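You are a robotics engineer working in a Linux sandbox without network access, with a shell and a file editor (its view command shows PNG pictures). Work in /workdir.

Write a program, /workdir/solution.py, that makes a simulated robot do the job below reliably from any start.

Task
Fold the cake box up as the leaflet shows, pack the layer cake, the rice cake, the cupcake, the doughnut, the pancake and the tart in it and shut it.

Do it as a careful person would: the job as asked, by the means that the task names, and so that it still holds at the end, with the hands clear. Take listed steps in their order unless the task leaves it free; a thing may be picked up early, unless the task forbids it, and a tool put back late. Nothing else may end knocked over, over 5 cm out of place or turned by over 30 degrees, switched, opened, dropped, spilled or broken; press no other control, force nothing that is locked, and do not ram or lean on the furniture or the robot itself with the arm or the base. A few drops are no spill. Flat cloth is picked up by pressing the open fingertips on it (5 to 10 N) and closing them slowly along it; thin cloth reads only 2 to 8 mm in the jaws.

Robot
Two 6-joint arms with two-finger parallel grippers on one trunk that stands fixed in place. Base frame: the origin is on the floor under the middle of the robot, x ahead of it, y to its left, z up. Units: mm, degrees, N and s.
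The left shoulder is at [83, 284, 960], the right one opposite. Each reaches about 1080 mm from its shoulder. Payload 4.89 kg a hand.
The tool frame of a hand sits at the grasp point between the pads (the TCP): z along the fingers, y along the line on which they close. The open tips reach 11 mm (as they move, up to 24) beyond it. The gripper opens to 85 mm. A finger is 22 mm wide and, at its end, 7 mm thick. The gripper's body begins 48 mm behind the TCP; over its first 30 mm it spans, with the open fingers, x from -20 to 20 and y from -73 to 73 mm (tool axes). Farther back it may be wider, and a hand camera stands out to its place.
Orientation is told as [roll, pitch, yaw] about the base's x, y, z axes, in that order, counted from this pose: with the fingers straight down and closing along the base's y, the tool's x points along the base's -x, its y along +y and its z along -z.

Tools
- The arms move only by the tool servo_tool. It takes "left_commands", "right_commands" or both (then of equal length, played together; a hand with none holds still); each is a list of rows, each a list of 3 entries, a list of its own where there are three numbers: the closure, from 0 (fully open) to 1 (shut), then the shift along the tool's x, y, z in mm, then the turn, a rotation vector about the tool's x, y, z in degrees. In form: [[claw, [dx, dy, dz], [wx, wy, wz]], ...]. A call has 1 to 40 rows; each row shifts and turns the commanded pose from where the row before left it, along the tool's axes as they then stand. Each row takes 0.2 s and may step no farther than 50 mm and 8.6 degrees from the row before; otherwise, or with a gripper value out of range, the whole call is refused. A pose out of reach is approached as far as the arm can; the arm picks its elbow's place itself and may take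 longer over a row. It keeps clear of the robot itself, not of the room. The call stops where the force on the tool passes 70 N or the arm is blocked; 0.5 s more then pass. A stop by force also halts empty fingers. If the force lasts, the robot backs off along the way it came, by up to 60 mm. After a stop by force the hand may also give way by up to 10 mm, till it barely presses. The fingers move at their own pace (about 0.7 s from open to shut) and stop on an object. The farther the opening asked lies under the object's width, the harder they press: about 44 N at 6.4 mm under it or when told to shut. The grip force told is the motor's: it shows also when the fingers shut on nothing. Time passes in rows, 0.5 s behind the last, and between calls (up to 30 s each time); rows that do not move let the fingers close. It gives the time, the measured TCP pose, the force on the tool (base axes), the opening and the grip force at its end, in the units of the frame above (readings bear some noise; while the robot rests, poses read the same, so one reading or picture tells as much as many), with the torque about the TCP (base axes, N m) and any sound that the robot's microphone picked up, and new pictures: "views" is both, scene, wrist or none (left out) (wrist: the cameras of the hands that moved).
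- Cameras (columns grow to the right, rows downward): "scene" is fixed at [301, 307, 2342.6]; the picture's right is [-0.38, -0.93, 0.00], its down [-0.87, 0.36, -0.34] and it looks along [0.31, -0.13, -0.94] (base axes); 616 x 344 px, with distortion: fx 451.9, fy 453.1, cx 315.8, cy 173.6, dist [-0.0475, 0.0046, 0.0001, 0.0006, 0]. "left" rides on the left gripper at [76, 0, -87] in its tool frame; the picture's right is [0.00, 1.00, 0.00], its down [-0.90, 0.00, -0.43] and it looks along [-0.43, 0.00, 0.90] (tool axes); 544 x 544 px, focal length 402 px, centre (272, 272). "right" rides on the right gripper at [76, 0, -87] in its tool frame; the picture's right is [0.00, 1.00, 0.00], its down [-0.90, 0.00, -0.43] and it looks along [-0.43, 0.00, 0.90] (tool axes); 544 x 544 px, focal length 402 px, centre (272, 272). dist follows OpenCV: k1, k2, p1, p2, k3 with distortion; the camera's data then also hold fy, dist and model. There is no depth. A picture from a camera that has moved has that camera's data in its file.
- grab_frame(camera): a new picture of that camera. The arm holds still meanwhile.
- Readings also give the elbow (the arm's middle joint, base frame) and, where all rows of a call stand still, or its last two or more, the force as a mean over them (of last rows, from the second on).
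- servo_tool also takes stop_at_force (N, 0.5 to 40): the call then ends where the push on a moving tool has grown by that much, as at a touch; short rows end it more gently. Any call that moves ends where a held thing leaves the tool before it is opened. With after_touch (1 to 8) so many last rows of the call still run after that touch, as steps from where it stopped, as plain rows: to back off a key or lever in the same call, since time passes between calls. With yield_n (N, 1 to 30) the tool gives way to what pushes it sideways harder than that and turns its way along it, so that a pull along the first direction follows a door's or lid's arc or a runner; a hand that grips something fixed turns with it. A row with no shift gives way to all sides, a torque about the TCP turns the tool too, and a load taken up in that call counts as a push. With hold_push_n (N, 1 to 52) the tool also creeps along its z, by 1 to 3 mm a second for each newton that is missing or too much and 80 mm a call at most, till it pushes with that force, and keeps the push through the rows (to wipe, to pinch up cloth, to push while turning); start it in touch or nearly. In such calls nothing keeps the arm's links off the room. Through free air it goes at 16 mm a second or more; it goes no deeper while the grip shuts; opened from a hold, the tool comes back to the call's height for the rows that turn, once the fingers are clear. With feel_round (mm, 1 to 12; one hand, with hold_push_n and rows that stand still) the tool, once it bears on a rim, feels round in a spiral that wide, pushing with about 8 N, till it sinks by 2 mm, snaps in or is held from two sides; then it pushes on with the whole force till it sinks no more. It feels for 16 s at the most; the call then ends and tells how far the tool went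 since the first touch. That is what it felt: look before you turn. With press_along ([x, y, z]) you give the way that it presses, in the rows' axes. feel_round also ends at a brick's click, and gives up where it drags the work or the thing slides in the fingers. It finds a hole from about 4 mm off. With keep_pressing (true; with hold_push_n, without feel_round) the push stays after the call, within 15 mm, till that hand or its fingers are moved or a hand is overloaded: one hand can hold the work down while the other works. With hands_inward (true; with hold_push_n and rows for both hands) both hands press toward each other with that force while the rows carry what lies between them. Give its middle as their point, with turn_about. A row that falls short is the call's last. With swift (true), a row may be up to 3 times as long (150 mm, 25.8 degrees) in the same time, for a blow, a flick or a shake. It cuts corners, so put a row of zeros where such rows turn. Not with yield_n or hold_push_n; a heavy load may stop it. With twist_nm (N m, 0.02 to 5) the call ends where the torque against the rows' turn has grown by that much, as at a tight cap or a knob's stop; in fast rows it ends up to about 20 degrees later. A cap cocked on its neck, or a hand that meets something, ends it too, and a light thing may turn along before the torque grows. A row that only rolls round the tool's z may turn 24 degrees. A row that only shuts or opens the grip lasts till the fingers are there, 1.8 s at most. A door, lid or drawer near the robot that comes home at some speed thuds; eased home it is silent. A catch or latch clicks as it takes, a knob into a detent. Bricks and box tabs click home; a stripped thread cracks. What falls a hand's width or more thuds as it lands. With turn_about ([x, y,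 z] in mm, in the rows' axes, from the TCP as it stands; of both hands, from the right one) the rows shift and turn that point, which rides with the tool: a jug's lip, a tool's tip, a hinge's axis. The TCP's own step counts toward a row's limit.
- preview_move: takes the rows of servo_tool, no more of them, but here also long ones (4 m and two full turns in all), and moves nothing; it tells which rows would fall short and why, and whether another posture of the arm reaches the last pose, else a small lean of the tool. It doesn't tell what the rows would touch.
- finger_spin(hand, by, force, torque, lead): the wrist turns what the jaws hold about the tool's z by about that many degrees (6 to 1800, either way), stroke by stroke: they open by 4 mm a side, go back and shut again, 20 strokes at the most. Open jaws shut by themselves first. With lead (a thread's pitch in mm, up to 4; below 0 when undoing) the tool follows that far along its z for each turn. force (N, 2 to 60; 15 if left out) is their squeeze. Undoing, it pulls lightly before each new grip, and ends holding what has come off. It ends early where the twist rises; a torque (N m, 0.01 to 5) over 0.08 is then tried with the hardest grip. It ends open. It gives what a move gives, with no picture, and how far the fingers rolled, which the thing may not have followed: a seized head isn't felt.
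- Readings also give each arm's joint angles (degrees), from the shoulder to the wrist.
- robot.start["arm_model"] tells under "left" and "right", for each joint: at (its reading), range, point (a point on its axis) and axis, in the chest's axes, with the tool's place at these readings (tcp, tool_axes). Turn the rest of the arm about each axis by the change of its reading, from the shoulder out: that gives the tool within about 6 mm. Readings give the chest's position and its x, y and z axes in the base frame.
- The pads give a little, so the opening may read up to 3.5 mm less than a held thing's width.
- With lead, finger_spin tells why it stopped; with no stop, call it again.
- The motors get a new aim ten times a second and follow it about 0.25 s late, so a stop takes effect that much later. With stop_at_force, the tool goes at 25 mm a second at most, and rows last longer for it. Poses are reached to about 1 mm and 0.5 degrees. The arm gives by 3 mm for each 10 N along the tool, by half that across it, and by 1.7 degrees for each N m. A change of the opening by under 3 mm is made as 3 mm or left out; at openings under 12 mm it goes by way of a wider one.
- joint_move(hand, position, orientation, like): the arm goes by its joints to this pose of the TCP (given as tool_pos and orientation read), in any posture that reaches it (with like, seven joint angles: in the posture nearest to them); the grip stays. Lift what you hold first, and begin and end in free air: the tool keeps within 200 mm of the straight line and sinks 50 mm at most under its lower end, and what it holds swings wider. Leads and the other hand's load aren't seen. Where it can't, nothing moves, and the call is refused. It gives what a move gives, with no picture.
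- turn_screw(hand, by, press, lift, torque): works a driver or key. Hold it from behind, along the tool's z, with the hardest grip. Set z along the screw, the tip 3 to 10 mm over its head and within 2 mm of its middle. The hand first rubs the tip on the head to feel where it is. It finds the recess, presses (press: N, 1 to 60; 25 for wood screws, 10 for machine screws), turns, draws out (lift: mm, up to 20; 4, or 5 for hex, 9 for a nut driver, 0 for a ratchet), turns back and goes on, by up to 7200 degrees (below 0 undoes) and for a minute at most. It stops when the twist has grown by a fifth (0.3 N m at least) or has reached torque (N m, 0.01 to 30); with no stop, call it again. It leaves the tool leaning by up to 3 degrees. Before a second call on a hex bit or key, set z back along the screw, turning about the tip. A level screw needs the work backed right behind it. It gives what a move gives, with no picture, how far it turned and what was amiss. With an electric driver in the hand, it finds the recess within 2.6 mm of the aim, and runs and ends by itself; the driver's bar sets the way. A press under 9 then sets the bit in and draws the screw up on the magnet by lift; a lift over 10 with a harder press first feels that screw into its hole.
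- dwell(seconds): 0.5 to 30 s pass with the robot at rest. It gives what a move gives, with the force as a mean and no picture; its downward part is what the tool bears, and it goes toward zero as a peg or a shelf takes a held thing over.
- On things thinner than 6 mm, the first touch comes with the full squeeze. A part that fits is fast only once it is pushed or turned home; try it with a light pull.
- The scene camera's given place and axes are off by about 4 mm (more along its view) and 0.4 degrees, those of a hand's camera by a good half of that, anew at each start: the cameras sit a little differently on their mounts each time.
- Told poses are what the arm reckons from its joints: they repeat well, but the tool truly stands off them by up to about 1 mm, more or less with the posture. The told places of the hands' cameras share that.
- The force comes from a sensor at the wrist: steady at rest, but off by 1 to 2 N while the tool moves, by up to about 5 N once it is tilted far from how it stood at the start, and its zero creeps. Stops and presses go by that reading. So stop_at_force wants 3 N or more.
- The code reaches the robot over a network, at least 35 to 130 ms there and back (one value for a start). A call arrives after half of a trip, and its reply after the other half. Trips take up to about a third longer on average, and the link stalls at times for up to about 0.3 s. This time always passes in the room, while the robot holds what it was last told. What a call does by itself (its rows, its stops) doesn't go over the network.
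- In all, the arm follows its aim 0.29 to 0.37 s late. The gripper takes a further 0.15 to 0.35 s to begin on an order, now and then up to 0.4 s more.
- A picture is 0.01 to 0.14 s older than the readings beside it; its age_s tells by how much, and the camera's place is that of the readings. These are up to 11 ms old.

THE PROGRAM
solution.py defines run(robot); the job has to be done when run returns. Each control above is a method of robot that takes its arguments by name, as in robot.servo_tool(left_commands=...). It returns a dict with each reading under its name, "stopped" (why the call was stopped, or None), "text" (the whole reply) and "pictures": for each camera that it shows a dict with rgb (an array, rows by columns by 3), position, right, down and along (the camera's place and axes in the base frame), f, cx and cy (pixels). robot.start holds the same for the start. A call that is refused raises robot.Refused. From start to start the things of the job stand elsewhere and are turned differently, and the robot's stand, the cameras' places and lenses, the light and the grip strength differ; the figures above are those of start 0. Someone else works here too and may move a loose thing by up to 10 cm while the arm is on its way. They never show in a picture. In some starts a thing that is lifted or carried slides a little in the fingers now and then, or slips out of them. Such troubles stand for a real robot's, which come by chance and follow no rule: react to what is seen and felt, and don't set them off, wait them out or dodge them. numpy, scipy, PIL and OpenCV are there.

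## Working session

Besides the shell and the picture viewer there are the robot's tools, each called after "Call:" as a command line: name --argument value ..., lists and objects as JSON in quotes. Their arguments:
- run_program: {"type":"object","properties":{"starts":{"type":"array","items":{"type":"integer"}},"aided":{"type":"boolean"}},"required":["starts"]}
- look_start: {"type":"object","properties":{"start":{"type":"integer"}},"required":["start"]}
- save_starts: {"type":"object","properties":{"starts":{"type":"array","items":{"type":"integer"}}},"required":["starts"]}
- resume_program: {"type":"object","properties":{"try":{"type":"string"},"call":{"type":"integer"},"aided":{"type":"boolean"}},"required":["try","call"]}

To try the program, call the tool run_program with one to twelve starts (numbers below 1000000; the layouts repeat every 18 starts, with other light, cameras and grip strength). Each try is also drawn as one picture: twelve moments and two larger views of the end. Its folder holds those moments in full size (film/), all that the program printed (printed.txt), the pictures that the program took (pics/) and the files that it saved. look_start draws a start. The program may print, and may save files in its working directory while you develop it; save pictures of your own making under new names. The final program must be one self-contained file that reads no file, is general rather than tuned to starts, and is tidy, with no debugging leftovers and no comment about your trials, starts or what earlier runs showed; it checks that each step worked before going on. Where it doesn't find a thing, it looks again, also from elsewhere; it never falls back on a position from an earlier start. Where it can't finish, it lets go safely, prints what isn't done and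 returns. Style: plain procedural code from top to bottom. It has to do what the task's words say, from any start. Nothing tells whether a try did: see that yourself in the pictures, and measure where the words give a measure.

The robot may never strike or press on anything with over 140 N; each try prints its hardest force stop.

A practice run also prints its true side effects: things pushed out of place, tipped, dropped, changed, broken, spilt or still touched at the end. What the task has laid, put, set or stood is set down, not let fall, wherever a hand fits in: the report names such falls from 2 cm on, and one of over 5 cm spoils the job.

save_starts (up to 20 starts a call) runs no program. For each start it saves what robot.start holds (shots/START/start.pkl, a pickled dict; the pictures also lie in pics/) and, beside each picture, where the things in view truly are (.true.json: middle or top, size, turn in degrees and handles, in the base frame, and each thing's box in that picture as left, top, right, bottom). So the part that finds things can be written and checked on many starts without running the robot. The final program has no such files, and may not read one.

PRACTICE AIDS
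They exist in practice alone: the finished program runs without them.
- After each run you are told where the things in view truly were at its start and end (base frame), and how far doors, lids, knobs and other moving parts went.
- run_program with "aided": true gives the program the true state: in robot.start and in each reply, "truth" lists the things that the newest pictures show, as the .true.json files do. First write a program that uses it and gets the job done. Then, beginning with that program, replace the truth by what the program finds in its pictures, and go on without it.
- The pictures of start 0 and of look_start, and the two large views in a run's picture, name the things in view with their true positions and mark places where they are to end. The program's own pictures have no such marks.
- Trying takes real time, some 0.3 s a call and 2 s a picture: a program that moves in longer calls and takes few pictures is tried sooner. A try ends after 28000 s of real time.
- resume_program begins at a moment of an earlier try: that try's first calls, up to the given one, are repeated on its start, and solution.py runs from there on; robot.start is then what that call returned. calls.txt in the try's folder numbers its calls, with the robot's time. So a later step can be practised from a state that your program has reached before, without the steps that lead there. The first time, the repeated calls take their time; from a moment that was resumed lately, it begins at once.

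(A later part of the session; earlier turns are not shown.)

```bash
cd /workdir && cat dev/p4_pack.py dev/p5_run.py
```

```text
# ---------------------------------------------------------------- packing

def find_cake(name, views):
    """Where the cake is.  Views from other places are added to those given, till one shows it plainly."""
    for station in ((380, 660), (520, 720), (240, 720), (450, 560), (140, 620), None):
        spot = spot_cake(views, name, np.arange(state['edge'], 1120, 2), np.arange(-750, 750, 2.0), least=0.65 if station else 0.5)
        if spot is not None:
            return spot
        if station:
            views += survey(*station)
    raise Stuck('the %s was not found' % name)


def plan_rows(spots):
    """Each cake's hand and its x in that hand's row.  The widest goes in the middle.  A cake that can
    only be reached with a slanting hand goes to the far side, where the hand clears the near wall."""
    halfway, plan = np.median([spot[1] for spot in spots.values()]), {}
    for hand in 'FL':
        row = sorted(spots, key=lambda name: END[hand] * (spots[name][1] - halfway) < 0)[:3]
        middle = max(row, key=lambda name: CAKES[name][1])
        row.remove(middle)
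        near, far = sorted(row, key=lambda name: not in_reach(hand, at(HOVER * Z, leaning(hand, 0, 0, 10), 0, spots[name] * [1, 1, 0])))
        plan[near], plan[far] = (hand, CAKES[near][0] / 2 - 75), (hand, 75 - CAKES[far][0] / 2)
        plan[middle] = (hand, (CAKES[near][0] - CAKES[far][0]) / 2)
    return plan


def in_tray(spot):
    return (np.abs(in_box([spot[0], spot[1], 0])[:2]) < [96, 81]).all()


def finger_room(frame, across):
    """How far the open fingers stay from the box's walls and lid, and from the cakes in it."""
    corners = [(u, side * (across / 2 + v), 0) for u in (-11, 11) for v in (8, 21) for side in (-1, 1)]
    x, y, _ = np.array([in_box(corner) for corner in placed(corners, frame)]).T
    walls = np.minimum(95 - np.abs(x), 73 - np.abs(y)) if in_tray(frame) else np.maximum(np.abs(x) - 98, np.abs(y - 83) - 167)
    return np.min([walls] + [np.hypot(x - place[0], y - place[1]) - 20 for place in state['packed']])


def plan_grasp(hand, name, spot, x):
    """The most upright grasp with room and in reach: its frame on the table, its axes, the width in the jaws and the place in the box."""
    length, width = CAKES[name][:2]
    if length == width:
        outward = np.degrees(np.arctan2(spot[1] - END[hand] * 420, spot[0] - 60))
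        ways = [(yaw, width) for yaw in (outward, *(state['box'][2] + np.array([0, 85, -85, 45, -45])))]
    else:
        ways = [(spot[2], width), (spot[2] + 90, length)]
    grasps = []
    for ahead in (0, 10, 20, 30, 40):
        for yaw, across in ways:
            frame, axes = np.array([spot[0], spot[1], (yaw + 90) % 180 - 90]), leaning(hand, 0, 0, ahead)
            place = np.array([x, across / 2 - 48 if hand == 'F' else (60 if abs(x) < 20 else 52) - across / 2, 0])
            if in_reach(hand, at(CARRY * Z, axes, 0, frame)) and in_reach(hand, at(place + CARRY * Z, axes, 0)):
                grasps.append((frame, axes, across, place))
    if not grasps:
        raise Stuck('the %s is out of reach' % name)
    return max(grasps, key=lambda grasp: min(finger_room(grasp[0], grasp[2]), 10 if grasp[2] < 48 else -1))


def hover(hand, frame, axes, opening):
    """The waypoint for a look at what lies under the frame's origin."""
    return first_in_reach(hand, [at(HOVER * Z, turn(turn(Z, -frame[2]) @ Y, -ahead) @ axes, opening, frame) for ahead in (0, 5, 10, 15)])


def close_in(hand, name, spot, x):
    """Brings the open fingers right over the cake, and follows it if it has been moved.  Gives where it is, or None."""
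    seen_near = lambda spot: spot_cake([look(hand)], name, spot[0] + np.arange(-130, 131), spot[1] + np.arange(-130, 131),
                                       foot=3 if in_tray(spot) else 10, least=0.4)
    apart = lambda one, another: np.inf if another is None else np.linalg.norm(one[:2] - another[:2])
    for attempt in range(4):
        frame, axes, across, _ = plan_grasp(hand, name, spot, x)
        go(hand, hover(hand, frame, axes, across + 16))
        aimed, spot = spot, seen_near(spot)
        if spot is None:
            return None
        if apart(aimed, spot) < 25:
            frame, axes, across, _ = plan_grasp(hand, name, spot, x)
            go(hand, *[at(z * Z, axes, across + 16, frame) for z in (120, 62, 62)], step=25)
            if (attempt and apart(aimed, spot) < 4) or apart(spot, seen_near(spot)) < 7:
                return spot
            go(hand, here(hand, 50 * Z))


def pick(hand, name, spot, x):
    """Lifts the cake in a grip too light to dent it.  Gives the fingertips' places for it in the box and where it was, or None."""
    frame, axes, across, place = plan_grasp(hand, name, spot, x)
    above = lambda z, opening=across + 16: at(z * Z, axes, opening, frame)
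    touch(hand, above(-3), push=3)
    low = tip_of(hand)[2]
    foot = 3 if in_tray(spot) else low + lowest(axes)[2]
    height = max(foot + CAKES[name][3], low + 2)
    if foot > 15 or height > foot + CAKES[name][2] - 8:
        return None
    for squash in SQUASH + 0.8 * np.arange(4):
        go(hand, *[above(height, across + 3)] * 5)
        go(hand, *[above(height, across - squash)] * 8)
        wait(1.5)
        if holding(hand, 0.55):
            break
    go(hand, above(CARRY, asked[hand]), step=12)
    if holding(hand):
        return (place + (3 + height - foot) * Z, axes, state['box']), (height * Z, axes, frame)


def way_to_row(hand, x):
    """A low way into the box: straight over the front wall, or round the lid's far side and over the side wall."""
    corners = [(x, -130)] if hand == 'F' else [(128, 330), (128, 230), (128, 70)]
    return [first_in_reach(hand, [at(np.array([*corner, CARRY + 2 * ahead]), leaning(hand, 0, 0, ahead), asked[hand]) for ahead in (0, 10, 20, 30)])
            for corner in corners if END[hand] * (tip_of(hand)[1] - corner[1]) > 0]


def set_down(hand, way, tip, axes, frame):
    """Carries the cake along the way and lowers it onto a place.  False if it slipped out or met something."""
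    over = lambda z: at(np.array([*tip[:2], z]), axes, asked[hand], frame)
    if move({hand: way + [over(CARRY)]}) and holding(hand) and not touch(hand, over(tip[2] + 14), step=5, push=4):
        held = holding(hand)
        touch(hand, over(tip[2] - 0.5), step=1.5, push=3)
        return held
    return False


def carry(hand, name, spot, x):
    """Takes the cake to its place, or back if that is blocked.  True if it was set down in the box."""
    places, stands = pick(hand, name, spot, x), False
    if places:
        state['carrying'], way = hand, way_to_row(hand, x)
        stands = set_down(hand, way, *places[0])
        if not stands and holding(hand):
            back = [here(hand, (CARRY - tip_of(hand)[2]) * Z)] + way[::-1]
            if not set_down(hand, back, *places[1]) and holding(hand):
                raise Stuck('there is no room to set the %s down' % name)
        state['carrying'] = None
        go(hand, *[here(hand, opening=asked[hand] + 8)] * 6)
    go(hand, here(hand, 45 * Z), step=12)
    return stands


def pack_cake(name, spot, hand, x):
    """A cake that slipped from the fingers is taken up again, wherever it came to lie."""
    for attempt in range(8):
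        move({other(hand): [viewpoint(other(hand), -330 * END[hand], 390)]})
        seen = close_in(hand, name, spot, x)
        stands = seen is not None and carry(hand, name, seen, x)
        place = plan_grasp(hand, name, spot if seen is None else seen, x)[3]
        move({hand: [here(hand, (HOVER - tip_of(hand)[2]) * Z, 60)] * 2})
        views = [look(hand), *locate('tray').values()]
        goal = placed(place, state['box'])
        spot = spot_cake(views, name, goal[0] + np.arange(-50, 51), goal[1] + np.arange(-50, 51), foot=3)
        spot = find_cake(name, views) if spot is None else spot
        if stands and np.abs(spot[:2] - goal[:2]).max() < 9 + 3 * attempt:
            break
    if not in_tray(spot):
        raise Stuck('the %s would not go into the box' % name)
    state['packed'].append(in_box([spot[0], spot[1], state['table']]))


def pack_cakes():
    views = []
    spots = {name: find_cake(name, views) for name in CAKES}
    plan = plan_rows(spots)
    locate('tray')
    for name, spot in spots.items():
        pack_cake(name, spot, *plan[name])


# ---------------------------------------------------------------- shutting

def on_lid(angle, distance, flap=0, down=0):
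    """A point on the outer face of the lid, tipped forward on the upright back wall, or that far down its flap."""
    way = lambda a: np.array([0, cos(a), sin(a)])
    return (np.array([0, 81.5, 1.5]) + 48.2 * way(91) + distance * way(91 + angle)
            + down * way(91 + angle + flap) + 1.5 * way(1 + angle + flap))


def over_back_edge(angle, distance=48, z=32, spare=0):
    """The waypoint that has one finger on the lid and the other behind the back wall."""
    top, rear = on_lid(angle, distance), np.array([0, 83.0, z])
    lean = np.degrees(np.arctan2(top[2] - rear[2], rear[1] - top[1]))
    return at((top + rear) / 2 + spare * np.array([0, 0.75, 0.75]), leaning('L', lean), np.linalg.norm(rear - top) + spare)


def tip_lid_over():
    """One hand braces the front wall while the other brings the lid over, till its flap hangs before that wall."""
    brace = lambda y, z: at(np.array([0, y, z]), leaning('F', 45), 0)
    back = lambda angle, distance: finger('L', behind_lid(angle, distance), 45, -7)
    go('F', brace(-140, 110), brace(-120, 20), brace(-90, 20))
    go('L', back(45, 350), back(15, 290), back(18, 176))
    go('L', *[back(a, np.interp(a, [50, 85], [176, 110])) for a in range(25, 91, 5)])
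    go('L', *[finger('L', on_lid(a, 55), np.interp(a, [10, 70], [45, 20]), -7) for a in range(5, 61, 5)], step=5)
    go('L', over_back_edge(58, 50, 34, 4), over_back_edge(58, 50, 34), step=2)
    go('L', over_back_edge(62, 48, 34), over_back_edge(68), step=3)
    go('F', brace(-140, 20))


def tuck_flap():
    """Bends the flap in behind the front wall while the lid comes down, and presses the lid home."""
    def push(angle, flap, down, higher):
        point = on_lid(angle, 153, flap, down)
        return at(np.array([0, point[1] - 11, max(point[2] + higher, 58)]), leaning('F', 0, 90), 0)

    go('F', at(np.array([0, -150, 75]), leaning('F', 0, 90), 0))
    go('F', *[push(68, flap, 38, np.interp(flap, [75, 100], [-8, 2])) for flap in (48, 75, 90, 100, 106, 106)], step=3)
    for angle in (72, 76, 80):
        move({'L': [over_back_edge(angle + 2, 48, 30)], 'F': [push(angle, 100, 28, 0)]}, step=3)
    move({'L': [over_back_edge(angle, 48, 30) for angle in (86, 90, 93, 93)], 'F': [here('F', -1.5 * Y)]}, step=3)
    go('F', here('F', -15 * Y), step=5)
    press = lambda y, z: at(np.array([0, y, z]), leaning('F', 15, 90), 0)
    go('F', press(-100, 100), press(-58, 90))
    touch('F', press(-58, 49), push=15)
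    let_go('L')
    wait(2)
    go('F', here('F', 11 * Z), step=3)
    let_go('F')


def lid_is_shut():
    """Measures the lid's height from the shift of its print between two pictures."""
    move({'L': [viewpoint('L', 330, 390)]})
    views = []
    for y in (-100, 40):
        move({'F': [viewpoint('F', y, 340)] * 2})
        views.append(look('F'))

    def match(z):
        points = placed(grid(np.arange(-70, 70.0), np.arange(-65, 0.0), z), state['box'])
        return np.corrcoef([colours_at(view, points)[0][..., 1].ravel() for view in views])[0, 1]

    height = max(range(10, 130), key=match)
    state['lid'] = (height, match(height))  # DEBUG
    return 42 <= height <= 54 and match(height) > 0.7


def shut_lid():
    for attempt in range(3):
        locate('tray')
        tip_lid_over()
        tuck_flap()
        wait(5)
        if lid_is_shut():
            return
    raise Stuck('the lid would not stay shut')


# ---------------------------------------------------------------- the job

def withdraw():
    """Sets down what is carried, opens the fingers and backs both hands off."""
    state['pinned'] = None
    for hand in 'FL':
        if state['carrying'] == hand:
            touch(hand, here(hand, (state['table'] + 25 - aim[hand][0][2]) * Z), step=4)
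            state['carrying'] = None
        opening = min(gap[hand] + 12 * (gap[hand] > 3), OPEN)
        move({hand: [here(hand, opening=opening)] * 5 + [here(hand, -100 * aim[hand][1][:, 2], opening)]}, step=15)


def bring_blank_to_edge():
    find_blank()
    calibrate()
    feel_table_edge()
    slide_blank(map_boards())


def run(robot):
    state['robot'] = robot
    take_stock(robot.start)
    steps = [('bringing the flat box to hand', bring_blank_to_edge), ('folding the sides and ears', fold_sides_and_ears),
             ('locking the front wall', lock_front), ('raising the lid', raise_lid),
             ('folding the wings and flap', crease_wings_and_flap), ('pushing the box onto the table', push_onto_table),
             ('packing the cakes', pack_cakes), ('shutting the box', shut_lid)]
    for number, (_, step) in enumerate(steps):
        try:
            step()
        except (Stuck, robot.Refused) as trouble:
            print('Stopped: %s. Not done: %s.' % (trouble, ', '.join(name for name, _ in steps[number:])))
            return withdraw()
    print('The box is folded, packed and shut.')
```

```bash
cd /workdir && cat dev/p2_vision.py; cat dev/debug.py; cat dev/res.py; cat dev/lg.sh
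```

```text
# ---------------------------------------------------------------- seeing

def look(hand):
    """A picture of the hand's camera, with the camera's place and axes in the work frame."""
    name = arm(hand)
    return as_view(note(state['robot'].grab_frame(camera=name))['pictures'][name], name, gap[hand])


def as_view(picture, name, opening):
    mirror = np.array([1.0, state['side'], 1.0])
    rows, columns = np.indices(picture['rgb'].shape[:2])
    fingers = (rows > picture['cy'] + 44) & (np.abs(columns - picture['cx']) > 1.5 * opening - 15)
    return {'arm': name, 'rgb': cv2.GaussianBlur(picture['rgb'].astype(np.float32), (0, 0), 0.7),
            'clear': (~fingers).astype(np.float32), 'position': mirror * picture['position'], 'f': picture['f'],
            'axes': mirror[:, None] * np.column_stack([picture[k] for k in ('right', 'down', 'along')]),
            'centre': np.array([picture['cx'], picture['cy']]) - 0.5}


def camera_of(view, error=None):
    """The camera's place and axes, corrected for how it sits on its mount."""
    error = mount[view['arm']] if error is None else error
    return view['position'] + view['axes'] @ error[:3], view['axes'] @ turn(error[3:], 1)


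def pixels_of(view, points):
    position, axes = camera_of(view)
    local = (points - position) @ axes
    return view['centre'] + view['f'] * local[..., :2] / np.maximum(local[..., 2:], 1)


def points_of(view, pixels, height, error=None):
    """Where the rays through the pixels come down to the height."""
    position, axes = camera_of(view, error)
    rays = np.concatenate([(pixels - view['centre']) / view['f'], np.ones_like(pixels[..., :1])], -1) @ axes.T
    return position + rays * ((height - position[2]) / rays[..., 2])[..., None]


def colours_at(view, points):
    """The colours at a grid of points, and which of the points are in sight."""
    pixels = pixels_of(view, points).astype(np.float32)
    return cv2.remap(view['rgb'], pixels, None, cv2.INTER_LINEAR), cv2.remap(view['clear'], pixels, None, cv2.INTER_LINEAR) > 0.99


def grid(xs, ys, height):
    x, y = np.meshgrid(xs, ys, indexing='ij')
    return np.stack([x, y, np.full_like(x, height)], -1)


def whole(half):
    return half + [(-x, y) for x, y in half[::-1]]


def edges_along(corners, height=3.0):
    """Points and outward normals along a line of corners that runs anticlockwise round the card."""
    points, normals = [], []
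    for a, b in zip(np.array(corners[:-1], float), np.array(corners[1:], float)):
        length = np.linalg.norm(b - a)
        for distance in np.arange(5, length - 4.9, 4):
            points.append([*(a + (b - a) * distance / length), height])
            normals.append([(b - a)[1] / length, (a - b)[0] / length, 0])
    return np.array(points), np.array(normals)


def find_edges(view, edges, box, width):
    """Searches across the expected edges for the step from white card to what lies beside it."""
    points, normals = edges
    offsets = np.arange(-width - 2, width + 2.1, 0.5)
    lines = placed(points[:, None] + offsets[:, None] * normals[:, None], box)
    colours, clear = colours_at(view, lines)
    blue = colours[..., 2]
    drop = (blue[:, :-6] - blue[:, 6:]) / (blue[:, :-6] + 20)
    slope = np.maximum(blue[:, :-1] - blue[:, 1:], 0) ** 2 + 1e-6
    near = np.abs(np.arange(slope.shape[1]) - (drop.argmax(1)[:, None] + 2.5)) <= 4
    found = (slope * near * (offsets[:-1] + 0.25)).sum(1) / (slope * near).sum(1)
    good = clear.all(1) & (drop.max(1) > 0.2)
    return good, pixels_of(view, placed(points + found[:, None] * normals, box))[good], clear.all(1)


def fit_box(views, edges, box, widths=(10, 5, 3), calibrate=False):
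    """Fits the box's place, and the cameras' mounts if asked, to the edges.  Also gives the share that fits."""
    points, normals = edges
    arms = sorted({view['arm'] for view in views}) if calibrate else []
    values = np.concatenate([box, *[mount[name] for name in arms]])
    stiffness = np.concatenate([[0.05] * 3, *[[0.5] * 3 + [4] * 3 for _ in arms]])
    usual = np.concatenate([box, np.zeros(6 * len(arms))])

    def misses(values):
        errors, parts = dict(zip(arms, values[3:].reshape(-1, 6))), []
        for view, (good, pixels, _) in zip(views, found):
            expected = placed(points[good], values[:3])
            seen = points_of(view, pixels, expected[:, 2], errors.get(view['arm']))
            parts.append(((seen - expected) * (normals[good] @ turn(Z, values[2]).T)).sum(1))
        return np.concatenate(parts)

    for width in widths:
        found = [find_edges(view, edges, values[:3], width) for view in views]
        for scale in (width, width / 3, width / 6):
            weights = 1 / np.hypot(1, misses(values) / scale) ** 2
            values = least_squares(lambda v: np.append(weights * misses(v), stiffness * (v - usual)), values, x_scale='jac').x
        mount.update(zip(arms, values[3:].reshape(-1, 6)))
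    in_sight = max(sum(clear.sum() for _, _, clear in found), 0.75 * len(points) if len(views) > 1 else 40)
    return values[:3], (np.abs(misses(values)) < 1.2).sum() / in_sight


def spot_box(views, stage, yaws):
    """The rough place of the box, by matching its shape from above against what is white on the table."""
    tray = [(0, -83), (98, -83), (98, 80)]
    lid = [corner for corner in OUTLINE if corner[1] > 140]
    half = {'flat': OUTLINE, 'walled': [(0, -183), (96, -183), (98, 80)] + lid, 'lid': tray + lid, 'locked': tray + lid,
            'tray': tray + [(94, 250), (0, 250)]}[stage]
    xs, ys = np.arange(400, 1200, 4.0), np.arange(-700, 700, 4.0)
    ground = grid(xs, ys, state['table'])
    white, seen = np.zeros(ground.shape[:2], np.float32), np.zeros(ground.shape[:2], np.float32)
    for view in views:
        colours, clear = colours_at(view, ground)
        red, blue = colours[..., 0], colours[..., 2]
        low, high = np.percentile(blue[clear & (red > np.median(red[clear]))], [10, 97])
        white += clear * np.clip(6 * ((blue - low) / (high - low) - 0.55), -1, 1)
        seen += clear
    white *= (xs[:, None] > state['edge']) / np.maximum(seen, 1)
    best = (-np.inf, None)
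    for yaw in yaws:
        shape = np.zeros((181, 181), np.uint8)
        corners = np.array(whole(half)) @ turn(Z, yaw)[:2, :2].T / 4 + 90
        cv2.fillPoly(shape, [(corners[:, ::-1] * 16).round().astype(np.int32)], 1, shift=4)
        inner = cv2.erode(shape, np.ones((9, 9)))
        template = 2.0 * shape - cv2.dilate(shape, np.ones((9, 9))) - 0.7 * inner
        score = cv2.filter2D(white, -1, template.astype(np.float32), borderType=cv2.BORDER_CONSTANT)
        i, j = np.unravel_index(score.argmax(), score.shape)
        if score[i, j] > best[0]:
            best = (score[i, j], np.array([xs[i], ys[j], yaw]))
    return best[1]


def edges_of(stage):
    """The edges of the box that stand out against the table at a stage of the folding."""
    flat = edges_along(whole(OUTLINE))
    if stage == 'flat':
        return flat
    rim = [edges_along([(97, -75), (97, 75)], 49.7), edges_along([(-95.3, 75), (-95.3, -75)], 49.7),
           edges_along([(-90, -83.5), (90, -83.5)], 51)]
    front, lid = ([part[keep] for part in flat] for keep in (flat[0][:, 1] < -141, flat[0][:, 1] > 150))
    parts = {'walled': [front, lid], 'lid': [lid], 'locked': [lid, rim[2]], 'tray': rim}[stage]
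    return np.vstack([part[0] for part in parts]), np.vstack([part[1] for part in parts])


def viewpoint(hand, y, height, spin=0):
    """The waypoint from which the camera has a spot on the box's middle line in the middle of its clear field."""
    axes, box = turn(Z, spin) @ DOWN, state['box']
    offset = height * (Z + 0.235 * axes[:, 0]) - axes @ CAMERA
    tilts = [turn(Y, -ahead) for ahead in (0, 4, 8, 12, 16)]
    return first_in_reach(hand, [(placed(y * Y + tilt @ offset, box), turn(Z, box[2]) @ tilt @ axes, OPEN) for tilt in tilts])


def look_over_box(stage, height=390, spin=0):
    ends = {'F': -50 if stage == 'tray' else -90, 'L': 210}
    move({hand: [viewpoint(hand, ends[hand], height, spin)] * 2 for hand in 'FL'})
    return [look(hand) for hand in 'FL']


def locate(stage):
    """Measures where the box is, searching the whole table if it is not where it was."""
    edges, last = edges_of(stage), state['box']
    shift = lambda box: np.abs(box - state['box']).max()
    for height in (390, 450, 350, 500, 420):
        views = look_over_box(stage, height)
        fits = [fit_box(views, edges, state['box'])]
        if fits[0][1] < 0.8:
            rough = spot_box(views, stage, range(-45, 46, 3))
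            fits += [fit_box(views, edges, start + [0, y, 0], (14, 6, 3)) for start in (fits[0][0], rough) for y in (-20, 0, 20)]
        box, share = max(fits, key=lambda fit: fit[1] - 0.1 * (shift(fit[0]) > 30))
        settled = share >= 0.5 and shift(box) < 30
        state['box'] = box if share >= 0.5 else last
        if settled:
            return dict(zip('FL', views))
    raise Stuck('the box was not found')


def learn_table_colour(views):
    """Notes for each camera how the table looks beside the blank; all other colours are told against it."""
    points, normals = edges_of('flat')
    beside = placed(points + 18 * normals, state['box'])
    beside = beside[None, beside[:, 0] > np.median(beside[:, 0])]
    for name in mount:
        samples = [colours_at(view, beside) for view in views if view['arm'] == name]
        table_colour[name] = np.median(np.vstack([colours[clear] for colours, clear in samples]), 0)


def likeness(view, points, kind):
    """1 where the colour is nearest to that kind's, 0 where it is not or out of sight."""
    colours, clear = colours_at(view, points)
    logs = np.log((colours + 4) / (table_colour[view['arm']] + 4))
    tone, off = np.stack([logs[..., 0] - logs[..., 1], logs[..., 2] - logs[..., 1], 0.4 * logs[..., 1]], -1), {}
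    for name, ends in COLOURS.items():
        dull, shiny = np.array(ends) * [1, 1, 0.4]
        share = np.clip((tone - dull) @ (shiny - dull) / np.sum((shiny - dull) ** 2), 0, 1)
        off[name] = np.linalg.norm(tone - dull - share[..., None] * (shiny - dull), axis=-1)
    own = off.pop(kind)
    return clear * np.clip((np.minimum(np.min(list(off.values()), 0), 0.3) - own) / 0.05, 0, 1).astype(np.float32)


def contours(view, points, pitch):
    """1 where a sharp step in colour runs close by.  A cake has such an outline, and glare has none."""
    logs = cv2.GaussianBlur(np.log(colours_at(view, points)[0] + 8), (0, 0), 0.8 / pitch)
    span = cv2.morphologyEx(logs, cv2.MORPH_GRADIENT, np.ones((5, 5) if pitch < 2 else (3, 3))).max(-1)
    return np.clip(span / 0.15 - 1, 0, 1)


def spot_cake(views, name, xs, ys, foot=10, least=0.5):
    """The x, y and yaw at which a patch of the cake's colour and shape lies within the grid, or None."""
    length, width, height, hole = PATCHES[name]
    ground, pitch = grid(xs, ys, state['table'] + foot + height), xs[1] - xs[0]
    u, v = grid(*[np.arange(-40, 40.1, pitch)] * 2, 0).transpose(2, 0, 1)[:2]
    match = lambda picture, template: cv2.filter2D(picture, -1, template.astype(np.float32), borderType=cv2.BORDER_CONSTANT)
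    best = (least, None)
    for view in views:
        like, sharp = likeness(view, ground, name), contours(view, ground, pitch)
        for place in state['packed']:
            like[np.linalg.norm(ground[..., :2] - placed(place, state['box'])[:2], axis=-1) < 22] = 0
        for yaw in range(0, 180 if length > width else 1, 3 if pitch < 2 else 10):
            along, across = u * cos(yaw) + v * sin(yaw), v * cos(yaw) - u * sin(yaw)
            outside = np.maximum(np.abs(along) - length / 2, np.abs(across) - width / 2) if length > width else np.hypot(u, v) - width / 2
            inner = np.clip(0.5 - outside / pitch, 0, 1) * (np.hypot(u, v) >= hole / 2)
            ring, rim = np.clip(0.5 + outside / pitch, 0, 1) * (outside < 10), np.abs(outside) < 1.5
            score = match(like, inner / inner.sum() - ring / ring.sum()) - 0.4 * (1 - match(sharp, rim / rim.sum()))
            i, j = np.unravel_index(score.argmax(), score.shape)
            if score[i, j] > best[0]:
                best = (score[i, j], np.array([xs[i], ys[j], yaw]))
    state['score'] = best[0]  # DEBUG
    return best[1]


# ======== development aids ========
import pickle, traceback
np.set_printoptions(precision=1, suppress=True, linewidth=200)
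TR = {}
LOG = open('log.txt', 'w')
FULL = open('trace.txt', 'w')
_note = note
def note(reply):
    for t in reply.get('truth') or []:
        TR[t['name'].replace('cake box ', '')] = t
    state['last'] = reply
    for l in reply['text'].split('\n'):
        if not l.startswith(('stopped in row', 'left_', 'right_', 'clock', 'chest', 'left joints', 'right joints', 'taken', 'stops so far')) or (l.startswith('stopped') and 'as was asked' not in l and 'left the tool' not in l):
            print('   !', l[:200], file=FULL)
    _note(reply)
    if state['box'] is not None and 'clock' in reply and asked:
        who = [f.name for f in traceback.extract_stack()[-7:-1] if f.name not in ('g', 'move', 'go', 'run', 'resumed')][-2:]
        print(state['calls'], reply['clock'], '/'.join(w[:10] for w in who), true_box(), *['%s%s%s g%.1f/%.1f' % (h, tip_of(h), force_on(h), gap[h], squeeze[h]) for h in 'FL'], angles(), file=LOG, flush=True)
    return reply

def true_box():
    b = TR.get('cake box')
    return np.array([b['centre'][0], b['centre'][1] * state['side'], (state['side'] * b['yaw'] + 90) % 180 - 90], float) if b else np.zeros(3)

def angles():
    sh = lambda n: ''.join(w[0] for w in n.split()[2:])
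    return ' '.join('%s=%.0f' % (sh(t['name']), t['now']) for t in sorted(state['last'].get('truth') or [], key=lambda t: t['name']) if 'now' in t and abs(t['now']) > 1.5)

QUIET = set()
def traced(name, text=None, grab=None):
    f = globals()[name]
    def g(*a, **k):
        r = f(*a, **k)
        if grab and TR:
            note(state['robot'].grab_frame(camera=grab))
        print('%s #%d' % (name[:9], state['calls']), text(r, *a, **k) if text else '', file=FULL, flush=True)
        return r
    globals()[name] = g

def staged(name):
    f = globals()[name]
    def g(*a, **k):
        r = f(*a, **k)
        print('STATE after', name, 'call', state['calls'], 't', state['last'].get('clock'), repr(dict(side=state['side'], edge=round(float(state['edge'] or 0), 1), box=np.round(state['box'], 1).tolist(), mount={k: np.round(v, 2).tolist() for k, v in mount.items()}, table={k: np.round(v).tolist() for k, v in table_colour.items()})), file=open('states.txt', 'a'))
        return r
    globals()[name] = g

VIEWS = []
_look = look
def look(hand):
    v = _look(hand)
    VIEWS.append(dict({k: x for k, x in v.items() if k not in ('rgb', 'clear')}, rgb=state['last']['pictures'][arm(hand)]['rgb'], gap=gap[hand], side=state['side'], truth=dict(TR), box=state['box'], mount=dict(mount), table=dict(table_colour), by=[f.name for f in traceback.extract_stack()[-7:-1] if f.name != 'g']))
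    return v

_fit = fit_box
def fit_box(*a, **k):
    r = _fit(*a, **k)
    state['share'] = r[1]
    state['fit'] = r[0]
    return r

class Counted:
    def __init__(self, robot): self.robot = robot; state['calls'] = 0
    def __getattr__(self, name):
        f = getattr(self.robot, name)
        if not callable(f) or name == 'Refused': return f
        def g(**k):
            state['calls'] += 1
            return f(**k)
        return g

traced('calibrate', lambda r: '%s %.2f L%s R%s' % (state['box'] - true_box(), state['share'], mount['left'], mount['right']))
traced('feel_table_edge', lambda r: '%.1f' % state['edge'])
traced('locate', lambda r, stage: '%s %s err%s %.2f %s' % (stage, state['box'], state['box'] - true_box(), state['share'], angles() if stage != 'tray' or not state.get('tray') else '', ) + str(state.update(tray=stage == 'tray') or ''))
traced('hold', lambda r, h, *a: '%s shift%s %.2f' % (h, state['fit'] - state['box'], state['share']))
traced('pry_up', lambda r, h, hinge, *a: 'miss%s low%.1f' % (r[0] - hinge, r[1]))
traced('bore', lambda r, *a: '%.1f %s' % (r, angles()))
traced('press_tabs_home', lambda r: angles())
traced('pinch_front', lambda r: '%.1f %s %s' % (gap['F'], force_on('F'), angles()))
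def cake_err(r, name):
    t = TR.get(name)
    if r is None or not t: return str(r)
    return '%s err%s yaw%.0f' % (r, r[:2] - np.array(t['centre'][:2]) * [1, state['side']], (r[2] - state['side'] * t['yaw'] + 90) % 180 - 90)
_spot = spot_cake
def spot_cake(views, name, xs, ys, **k):
    r = _spot(views, name, xs, ys, **k)
    if len(xs) <= 261 and xs[1] - xs[0] < 1.5: print('  seen', name[:5], cake_err(r, name), '%.2f' % state['score'], file=FULL)
    state['spot'] = r
    return r
traced('pick', lambda r, hand, name, *a: '%s %s %s gap%.1f sq%.1f' % (name, hand, r and (r[0][0], r[1][0][2].round(1)), gap[hand], squeeze[hand]))
traced('pack_cake', lambda r, name, *a: '%s true%s' % (name, name in TR and (in_box(np.array(TR[name]['centre']) * [1, state['side'], 1]) - [*state['packed'][-1][:2], 0], TR[name]['tilt'], TR[name]['yaw'])))
traced('holding', lambda r, hand, *a: '%s sq%.1f gap%.1f' % (r, squeeze[hand], gap[hand]))
_like = likeness
def likeness(view, points, kind):
    r = _like(view, points, kind)
    if kind == 'card': print('card', r.mean(), file=FULL)
    return r
traced('set_down', lambda r, hand, *a: '%s %s' % (r, tip_of(hand)))
traced('lid_is_shut', lambda r: '%s %s %s' % (r, state['lid'], angles()))
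traced('tip_lid_over', lambda r: angles())
traced('tuck_flap', lambda r: angles())
traced('withdraw', lambda r: angles())
for name in ('slide_blank', 'fold_sides_and_ears', 'lock_front', 'crease_wings_and_flap', 'raise_lid', 'push_onto_table', 'pack_cakes'):
    if name in globals(): staged(name)

def restore(robot, d, calls=0):
    state['calls'] = calls
    state.update(robot=robot, side=d['side'], edge=d['edge'], box=np.array(d['box']))
    mount.update({k: np.array(v) for k, v in d['mount'].items()})
    table_colour.update({k: np.array(v, np.float32) for k, v in d['table'].items()})
    take_stock(robot.dwell(seconds=0.5))

_run = run
def run(robot):
    try:
        (resumed if 'resumed' in globals() else _run)(Counted(robot))
    except Stuck as e:
        print('STUCK', e, [f.name for f in traceback.extract_tb(e.__traceback__) if f.name != 'g'][2:], angles(), tip_of('F'), tip_of('L'))
    finally:
        pickle.dump(VIEWS, open('views.pkl', 'wb'))

def resumed(robot):
    restore(robot, {'side': -1, 'edge': 599.6, 'box': [706.5, -76.8, 0.4], 'mount': {'left': [-0.62, 1.66, -3.72, 0.18, -0.19, -0.01], 'right': [-1.09, 0.69, -1.37, -0.12, -0.12, 0.11]}, 'table': {'left': [124.0, 90.0, 62.0], 'right': [111.0, 80.0, 55.0]}}, 464)
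    state['packed'] = [np.array(p) for p in ((-52, -27, 0), (-50, 33, 0), (0, -27, 0), (4, 38, 0))]
    pack_cake('pancake', find_cake('pancake', list(locate('tray').values())), 'F', 49)
    pack_cake('tart', find_cake('tart', []), 'L', 53)
    shut_lid()
    print('done')
#!/bin/bash
# lg.sh run from to
cut -c1-220 /workdir/runs/$1*/log.txt | sed 's/  */ /g; s/\[ /[/g; s/\. / /g; s/\.\]/]/g' | awk -v a=$2 -v b=$3 '$1>=a && $1<=b'
```

```bash
cd /workdir && dev/lg.sh 062_start78 105 122; ls runs/062_start78
```

```text
105 240.7 lock_front/raise_fron [643 -46 0] F[-0.8 -38.9 37 ][0.9 2.9 4 ] g0.0/25.3 L[0.4 29.2 7.8][-4.1 -2.6 39.4] g30.7/5.0 fw=90 iw=13 lbe=87 lfe=90 rbe=88 rfe=90 wt=98
106 244.3 raise_fron/wait [643 -46 0] F[-0.8 -39 36.9][0.6 2.5 3.9] g0.0/25.0 L[0.5 29.2 7.8][-3.9 -2.6 38.9] g30.7/5.3 fw=90 iw=13 lbe=87 lfe=90 rbe=88 rfe=90 wt=98
107 248.1 lock_front/raise_fron [643 -46 0] F[-1.3 -126.3 79.9][-0.2 1.3 -0.6] g0.0/25.2 L[0.5 29.2 7.8][-3.9 -2.4 39 ] g30.7/4.8 fw=51 lbe=87 ls=88 rbe=88 rs=88 wt=55
108 249.5 bore/wait [643 -46 0] F[-1 -126.7 79.4][-0.4 1 -0.6] g0.0/25.0 L[0.5 29.2 7.8][-4.1 -2.7 38.9] g30.7/5.3 fw=51 lbe=87 ls=88 rbe=88 rs=88 wt=55
109 251.8 lock_front/pinch_fron [643 -46 0] F[-35.4 -146.1 57.2][1.6 2.9 -0.4] g55.9/0.1 L[0.5 29.2 7.8][-4.2 -2.6 39.2] g30.7/5.1 fw=51 lbe=87 rbe=88 rfe=88 rs=88 wt=55
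110 256.2 lock_front/pinch_fron [643 -46 0] F[-35.2 -62.6 37.8][1 1.9 2 ] g56.7/1.0 L[0.5 29.2 7.8][-4 -3 38.8] g30.7/5.0 fw=87 iw=4 lbe=87 rbe=88 rfe=89 rs=88 wt=78
111 260.7 lock_front/pinch_fron [643 -47 0] F[-35.1 -72.6 16.5][3.8 15.6 -5 ] g21.3/27.8 L[0.5 29.1 7.8][-4.2 -4 39 ] g30.7/4.8 fw=89 iw=63 lbe=87 rbe=88 rfe=90 rs=90 wt=96
112 262.1 pinch_fron/wait [643 -47 0] F[-35 -72.7 16.5][3.8 14.5 -6.2] g21.3/27.1 L[0.5 29.1 8 ][-4.1 -5 39.6] g30.7/5.2 fw=89 iw=64 lbe=87 rbe=88 rfe=90 rs=90 wt=96
113 263.5 lock_front/pinch_fron [643 -47 0] F[-35.2 -72.7 16.6][3.2 1.9 -8.9] g20.8/27.5 L[0.5 29.1 8 ][-4.3 -4.4 39.3] g30.7/4.7 fw=89 iw=65 lbe=87 rbe=88 rfe=90 rs=90 wt=95
114 265.0 lock_front/pinch_fron [643 -47 0] F[-35.4 -73 18.2][4.4 1.5 -9.8] g19.5/23.7 L[0.4 29.1 8.4][-4.8 -4.3 40.5] g30.7/5.3 fw=89 iw=72 lbe=87 rbe=88 rfe=90 rs=90 wt=90
115 267.1 lock_front/pinch_fron [643 -47 0] F[-35.7 -75 20.8][2.7 -1.7 -10.3] g15.6/27.3 L[0.4 29.1 8.6][-5.3 -3.6 41.8] g31.2/5.8 fw=89 iw=92 lbe=87 rbe=88 rfe=90 rs=90 wt=77
116 269.4 lock_front/pinch_fron [642 -47 0] F[-36 -77.5 22.6][3.5 -1.2 -13.8] g9.6/13.6 L[0.4 29.2 9 ][-5.4 -3.4 39.2] g30.7/5.4 bw=2 fw=90 iw=110 lbe=87 rbe=88 rfe=90 rs=90 wt=70
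117 270.9 lock_front/press_tabs [642 -47 0] F[-35.9 -78.7 18.5][0.1 -0.2 -0.6] g13.5/0.1 L[0.4 29.2 8.7][-2.5 -2.1 4.4] g29.1/0.8 fw=90 iw=102 lbe=87 rbe=88 rfe=90 rs=90 wt=77
118 275.2 <module>/withdraw [645 -47 0] F[-36.3 -77.4 119.1][-0 -0.6 -1.2] g25.5/0.1 L[0.7 29 8.6][-2.4 -2.9 2.9] g29.9/0.5 iw=100 lbe=87 ls=90 rbe=88 rfe=90 rs=90 wt=79
119 278.7 <module>/withdraw [645 -47 0] F[-36.2 -77.4 119 ][0.2 -0.5 -0.9] g25.5/0.1 L[1.3 81.3 94.5][-1 -3.3 -0.3] g42.1/0.2 fw=90 iw=100 lbe=87 rbe=88 rfe=90 rs=90 wt=79
calls.txt
film
film.png
log.txt
pics
printed.txt
solution.py
states.txt
trace.txt
views.pkl
```

```bash
cd /workdir && tail -12 runs/062_start78/trace.txt; cat runs/062_start78/printed.txt; cat runs/062_start78/states.txt; sed -n 112,120p runs/062_start78/calls.txt; grep -h "passed its limit" runs/05*/trace.txt runs/06*/trace.txt | sort | uniq -c
```

```text
bore #61 1.0 lbe=-13 lfe=86 ls=80 rbe=-17 rs=88
bore #66 0.9 lbe=-13 ls=80 rbe=-17 rfe=88 rs=81
locate #71 walled [641.  -39.6   0.3] err[ 0.  -0.6  0.3] 0.94 lfe=86 rbe=-17 rfe=88 rs=81
hold #75 F shift[0.2 0.6 0. ] 0.97
bore #80 1.2 lbe=87 lfe=86 ls=80 rfe=88 rs=81
bore #85 0.7 lfe=86 ls=80 rbe=88 rfe=88 rs=82
locate #90 walled [640.7 -46.    0.2] err[-0.3 -1.   0.2] 0.94 lfe=86 rbe=88 rfe=88 rs=82
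hold #94 L shift[ 0.5 -0.8 -0. ] 0.87
bore #108 4.8 fw=51 lbe=87 ls=88 rbe=88 rs=88 wt=55
pinch_fro #116 9.6 [  3.5  -1.2 -13.8] bw=2 fw=90 iw=110 lbe=87 rbe=88 rfe=90 rs=90 wt=70
   ! stopped in row 1 (right hand): the force on the tool passed its limit at 70 N (the readings are from after the stop); the commanded pose is now the measured one
withdraw #119 fw=90 iw=100 lbe=87 rbe=88 rfe=90 rs=90 wt=79
Stopped: the left hand was held up on its way. Not done: locking the front wall, raising the lid, folding the wings and flap, pushing the box onto the table, packing the cakes, shutting the box.
STATE after slide_blank call 31 t None {'side': -1, 'edge': 599.2, 'box': [640.5, -46.2, 0.7], 'mount': {'left': [-1.64, 1.83, -1.39, 0.36, 0.13, 0.11], 'right': [1.63, -0.44, 0.86, 0.1, 0.13, 0.26]}, 'table': {'left': [108.0, 75.0, 44.0], 'right': [96.0, 64.0, 36.0]}}
STATE after fold_sides_and_ears call 87 t 195.3 {'side': -1, 'edge': 599.2, 'box': [641.8, -39.1, 0.3], 'mount': {'left': [-1.64, 1.83, -1.39, 0.36, 0.13, 0.11], 'right': [1.63, -0.44, 0.86, 0.1, 0.13, 0.26]}, 'table': {'left': [108.0, 75.0, 44.0], 'right': [96.0, 64.0, 36.0]}}
112 262.1 s dwell
113 263.5 s servo_tool
114 265.0 s servo_tool
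115 267.1 s servo_tool
116 269.4 s servo_tool
117 270.9 s servo_tool
118 275.2 s servo_tool
119 278.7 s servo_tool
      1    ! stopped in row 1 (right hand): the force on the tool passed its limit at 70 N (the readings are from after the stop); the commanded pose is now the measured one
      1    ! stopped in row 14 (left hand): the force on the tool passed its limit at 78 N (the readings are from after the stop); the commanded pose is now the measured one
      1    ! stopped in row 9 (left hand): the force on the tool passed its limit at 70 N (the readings are from after the stop); the commanded pose is now the measured one
```

```bash
cd /workdir && grep -h '   !' runs/05[4-9]*/trace.txt runs/06*/trace.txt | sed 's/[0-9.]\+/N/g' | sort | uniq -c | sort -rn | head -30
```

```text
     54    ! heard: click, click
      1    ! stopped in row N (right hand): the force on the tool passed its limit at N N (the readings are from after the stop); the commanded pose is now the measured one
      1    ! stopped in row N (left hand): the force on the tool passed its limit at N N (the readings are from after the stop); the commanded pose is now the measured one
```

```bash
cd /workdir && grep -l "passed its limit" runs/0[5-6]*/trace.txt; for f in $(grep -l "passed its limit" runs/0[5-6]*/trace.txt); do echo $f; grep -B3 -A2 "passed its limit" $f | cut -c1-200; done; grep -h "pinch_fro" runs/05[4-9]*/trace.txt runs/06*/trace.txt | cut -c1-120 | awk '{print $3,$4,$5,$6,$7,$8,$9,$10}' | sort -n | head -70
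```

```text
runs/051_start13/trace.txt
runs/057_start7/trace.txt
runs/062_start78/trace.txt
runs/051_start13/trace.txt
pack_cake #339 tart true(array([ 0.2, -3.7, 14. ]), 0, 133.0)
locate #342 tray [705.6 -44.2   1.3] err[-1.4  0.8  0.3] 0.90 
tip_lid_o #349 bw=91 fw=89 iw=85 lbe=94 lfe=90 l=64 rbe=97 wt=94
   ! stopped in row 14 (left hand): the force on the tool passed its limit at 78 N (the readings are from after the stop); the commanded pose is now the measured one
withdraw #359 bw=86 lbe=89 llw=98 l=80 lf=89 rbe=89 rlw=100 wt=95
runs/057_start7/trace.txt
   ! stopped in row 9 (left hand): the force on the tool passed its limit at 70 N (the readings are from after the stop); the commanded pose is now the measured one
runs/062_start78/trace.txt
hold #94 L shift[ 0.5 -0.8 -0. ] 0.87
bore #108 4.8 fw=51 lbe=87 ls=88 rbe=88 rs=88 wt=55
pinch_fro #116 9.6 [  3.5  -1.2 -13.8] bw=2 fw=90 iw=110 lbe=87 rbe=88 rfe=90 rs=90 wt=70
   ! stopped in row 1 (right hand): the force on the tool passed its limit at 70 N (the readings are from after the stop); the commanded pose is now the measured one
withdraw #119 fw=90 iw=100 lbe=87 rbe=88 rfe=90 rs=90 wt=79
9.1 [ 0.2 1.9 -1.1] fw=90 iw=109 lbe=88
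9.1 [ 0.9 -2.7 -7.4] fw=90 iw=109 lbe=88
9.1 [ 2.8 -1.3 -6.6] fw=90 iw=109 lbe=88
9.1 [ 3.5 0.2 -5.9] fw=90 iw=108 lbe=88
9.1 [ 3.9 0.1 -8.6] fw=90 iw=109 lbe=88
9.2 [ 0.2 1.5 -0.5] fw=90 iw=110 lbe=88
9.2 [ 0.3 -4.9 -4.7] fw=90 iw=109 lbe=87
9.2 [ 1.1 2.6 -0.2] fw=90 iw=109 lbe=88
9.2 [ 1.7 -3.7 -2.5] fw=90 iw=109 lbe=86
9.2 [ 2.7 -2.1 -4.2] fw=90 iw=108 lbe=88
9.2 [ 2.9 0.1 -9.4] fw=90 iw=109 lbe=88
9.2 [ 3.1 1.4 -5.3] fw=90 iw=109 lbe=88
9.2 [ 3.6 0.1 -7.5] fw=90 iw=109 lbe=88
9.2 [1.8 1. 0.3] fw=90 iw=110 lbe=89 lfe=90
9.2 [2.4 1.6 2.6] fw=90 iw=109 lbe=87 lfe=90
9.4 [ 0.5 -3.9 -6.6] fw=90 iw=110 lbe=87
9.4 [ 2.8 -5.1 -6.7] fw=90 iw=109 lbe=86
9.4 [2.2 1.9 0.3] fw=90 iw=109 lbe=86 rbe=88
9.4 [2.9 1.7 0.3] fw=90 iw=109 lbe=88 lfe=90
9.5 [ 1.4 3.3 -1.2] fw=90 iw=109 lbe=87
9.5 [ 1.6 -6.6 -9.8] fw=90 iw=109 lbe=87
9.5 [ 2. -6.2 -11.5] fw=90 iw=109 lbe=87
9.5 [ 2.2 -7.2 -3.3] fw=90 iw=110 lbe=88
9.5 [-0.1 -1.6 -6.7] fw=90 iw=106 lbe=88 rbe=87
9.6 [ -1.4 -5.6 -10.3] bw=2 fw=90 iw=108
9.6 [ 3.5 -0.6 -5.6] fw=90 iw=109 lbe=86
9.6 [ 3.5 -1.2 -13.8] bw=2 fw=90 iw=110
9.6 [ 3.8 -2.8 -12.5] bw=2 fw=90 iw=110
9.6 [ 3.9 2.3 -11.8] fw=90 iw=109 lbe=87
9.6 [ 4.3 -1.5 -10.8] fw=90 iw=109 lbe=87
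9.6 [-0.3 -2.2 -9.7] fw=90 iw=109 lbe=87 rbe=88
9.7 [ 0.3 -5. -11.4] fw=90 iw=110 lbe=88
9.7 [ 0.9 -9.7 -6.3] fw=90 iw=110 lbe=88
9.7 [ 2. -2.9 -11.1] fw=90 iw=109 lbe=87
9.7 [ 3.1 1.2 -1.8] fw=90 iw=109 lbe=87
9.7 [ 3.4 -4.8 -7.8] fw=90 iw=108 lbe=86
9.7 [ 3.9 -1.5 -6.1] bw=2 fw=90 iw=111
9.8 [ 3.8 2. -12.9] bw=2 fw=90 iw=110
9.8 [-2.4 -2.1 -7.5] fw=90 iw=107 lbe=87 rbe=88
9.9 [ 3.3 -4.5 -11.3] bw=2 fw=90 iw=109
10.0 [ 3.1 -3.5 -5. ] fw=90 iw=109
10.1 [ 3.2 0.6 -13.1] bw=2 fw=90 iw=110
10.2 [ 0.1 2.1 -13.3] bw=2 fw=90 iw=109
10.4 [ -1.1 -1.3 -12. ] bw=3 fw=90
10.4 [ 2.6 -3.8 -10.4] fw=90 iw=109 lbe=87
10.4 [ 2.7 -4.8 -9.8] bw=2 fw=90 iw=109
10.4 [ 3.5 -6.4 -10.6] bw=2 fw=90 iw=109
10.4 [-0.2 -8.8 -9.3] fw=90 iw=109 lbe=88 rbe=87
10.5 [ 2.4 1.8 -10.4] fw=90 iw=109 lbe=87
10.9 [ 0.9 -5.8 -10.8] fw=90 iw=108 lbe=86
11.2 [ 0.8 -7.4 -10.5] fw=90 iw=107 lbe=87
11.2 [ 1.6 -7.9 -3. ] fw=90 iw=108
11.3 [ 2.6 -8. -8.4] fw=90 iw=107 lbe=89
11.6 [ 2.6 -5.5 -10.8] bw=2 fw=90 iw=107
12.1 [-0.2 -5. -8.5] fw=90 iw=105 lbe=87 rbe=87
13.3 [ 4.1 0.6 -6.5] bw=2 fw=89 iw=102
15.6 [ 3.3 2.8 -12.4] bw=3 fw=89 iw=93
15.7 [ 3.9 3.3 -12.5] bw=2 fw=89 iw=93
15.8 [ -1.1 1.9 -12.5] bw=3 fw=89 iw=92
16.8 [ 0.4 -3.5 -11.1] bw=3 fw=89 iw=90
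17.1 [ 2.7 1.2 -11.2] bw=2 fw=89 iw=85
17.1 [ 4.8 0.3 -11.6] bw=2 fw=89 iw=86
17.2 [ 4.3 2.7 -12.3] bw=2 fw=89 iw=87
18.4 [ 4.9 -0.8 -6.2] bw=2 fw=89 iw=80
```

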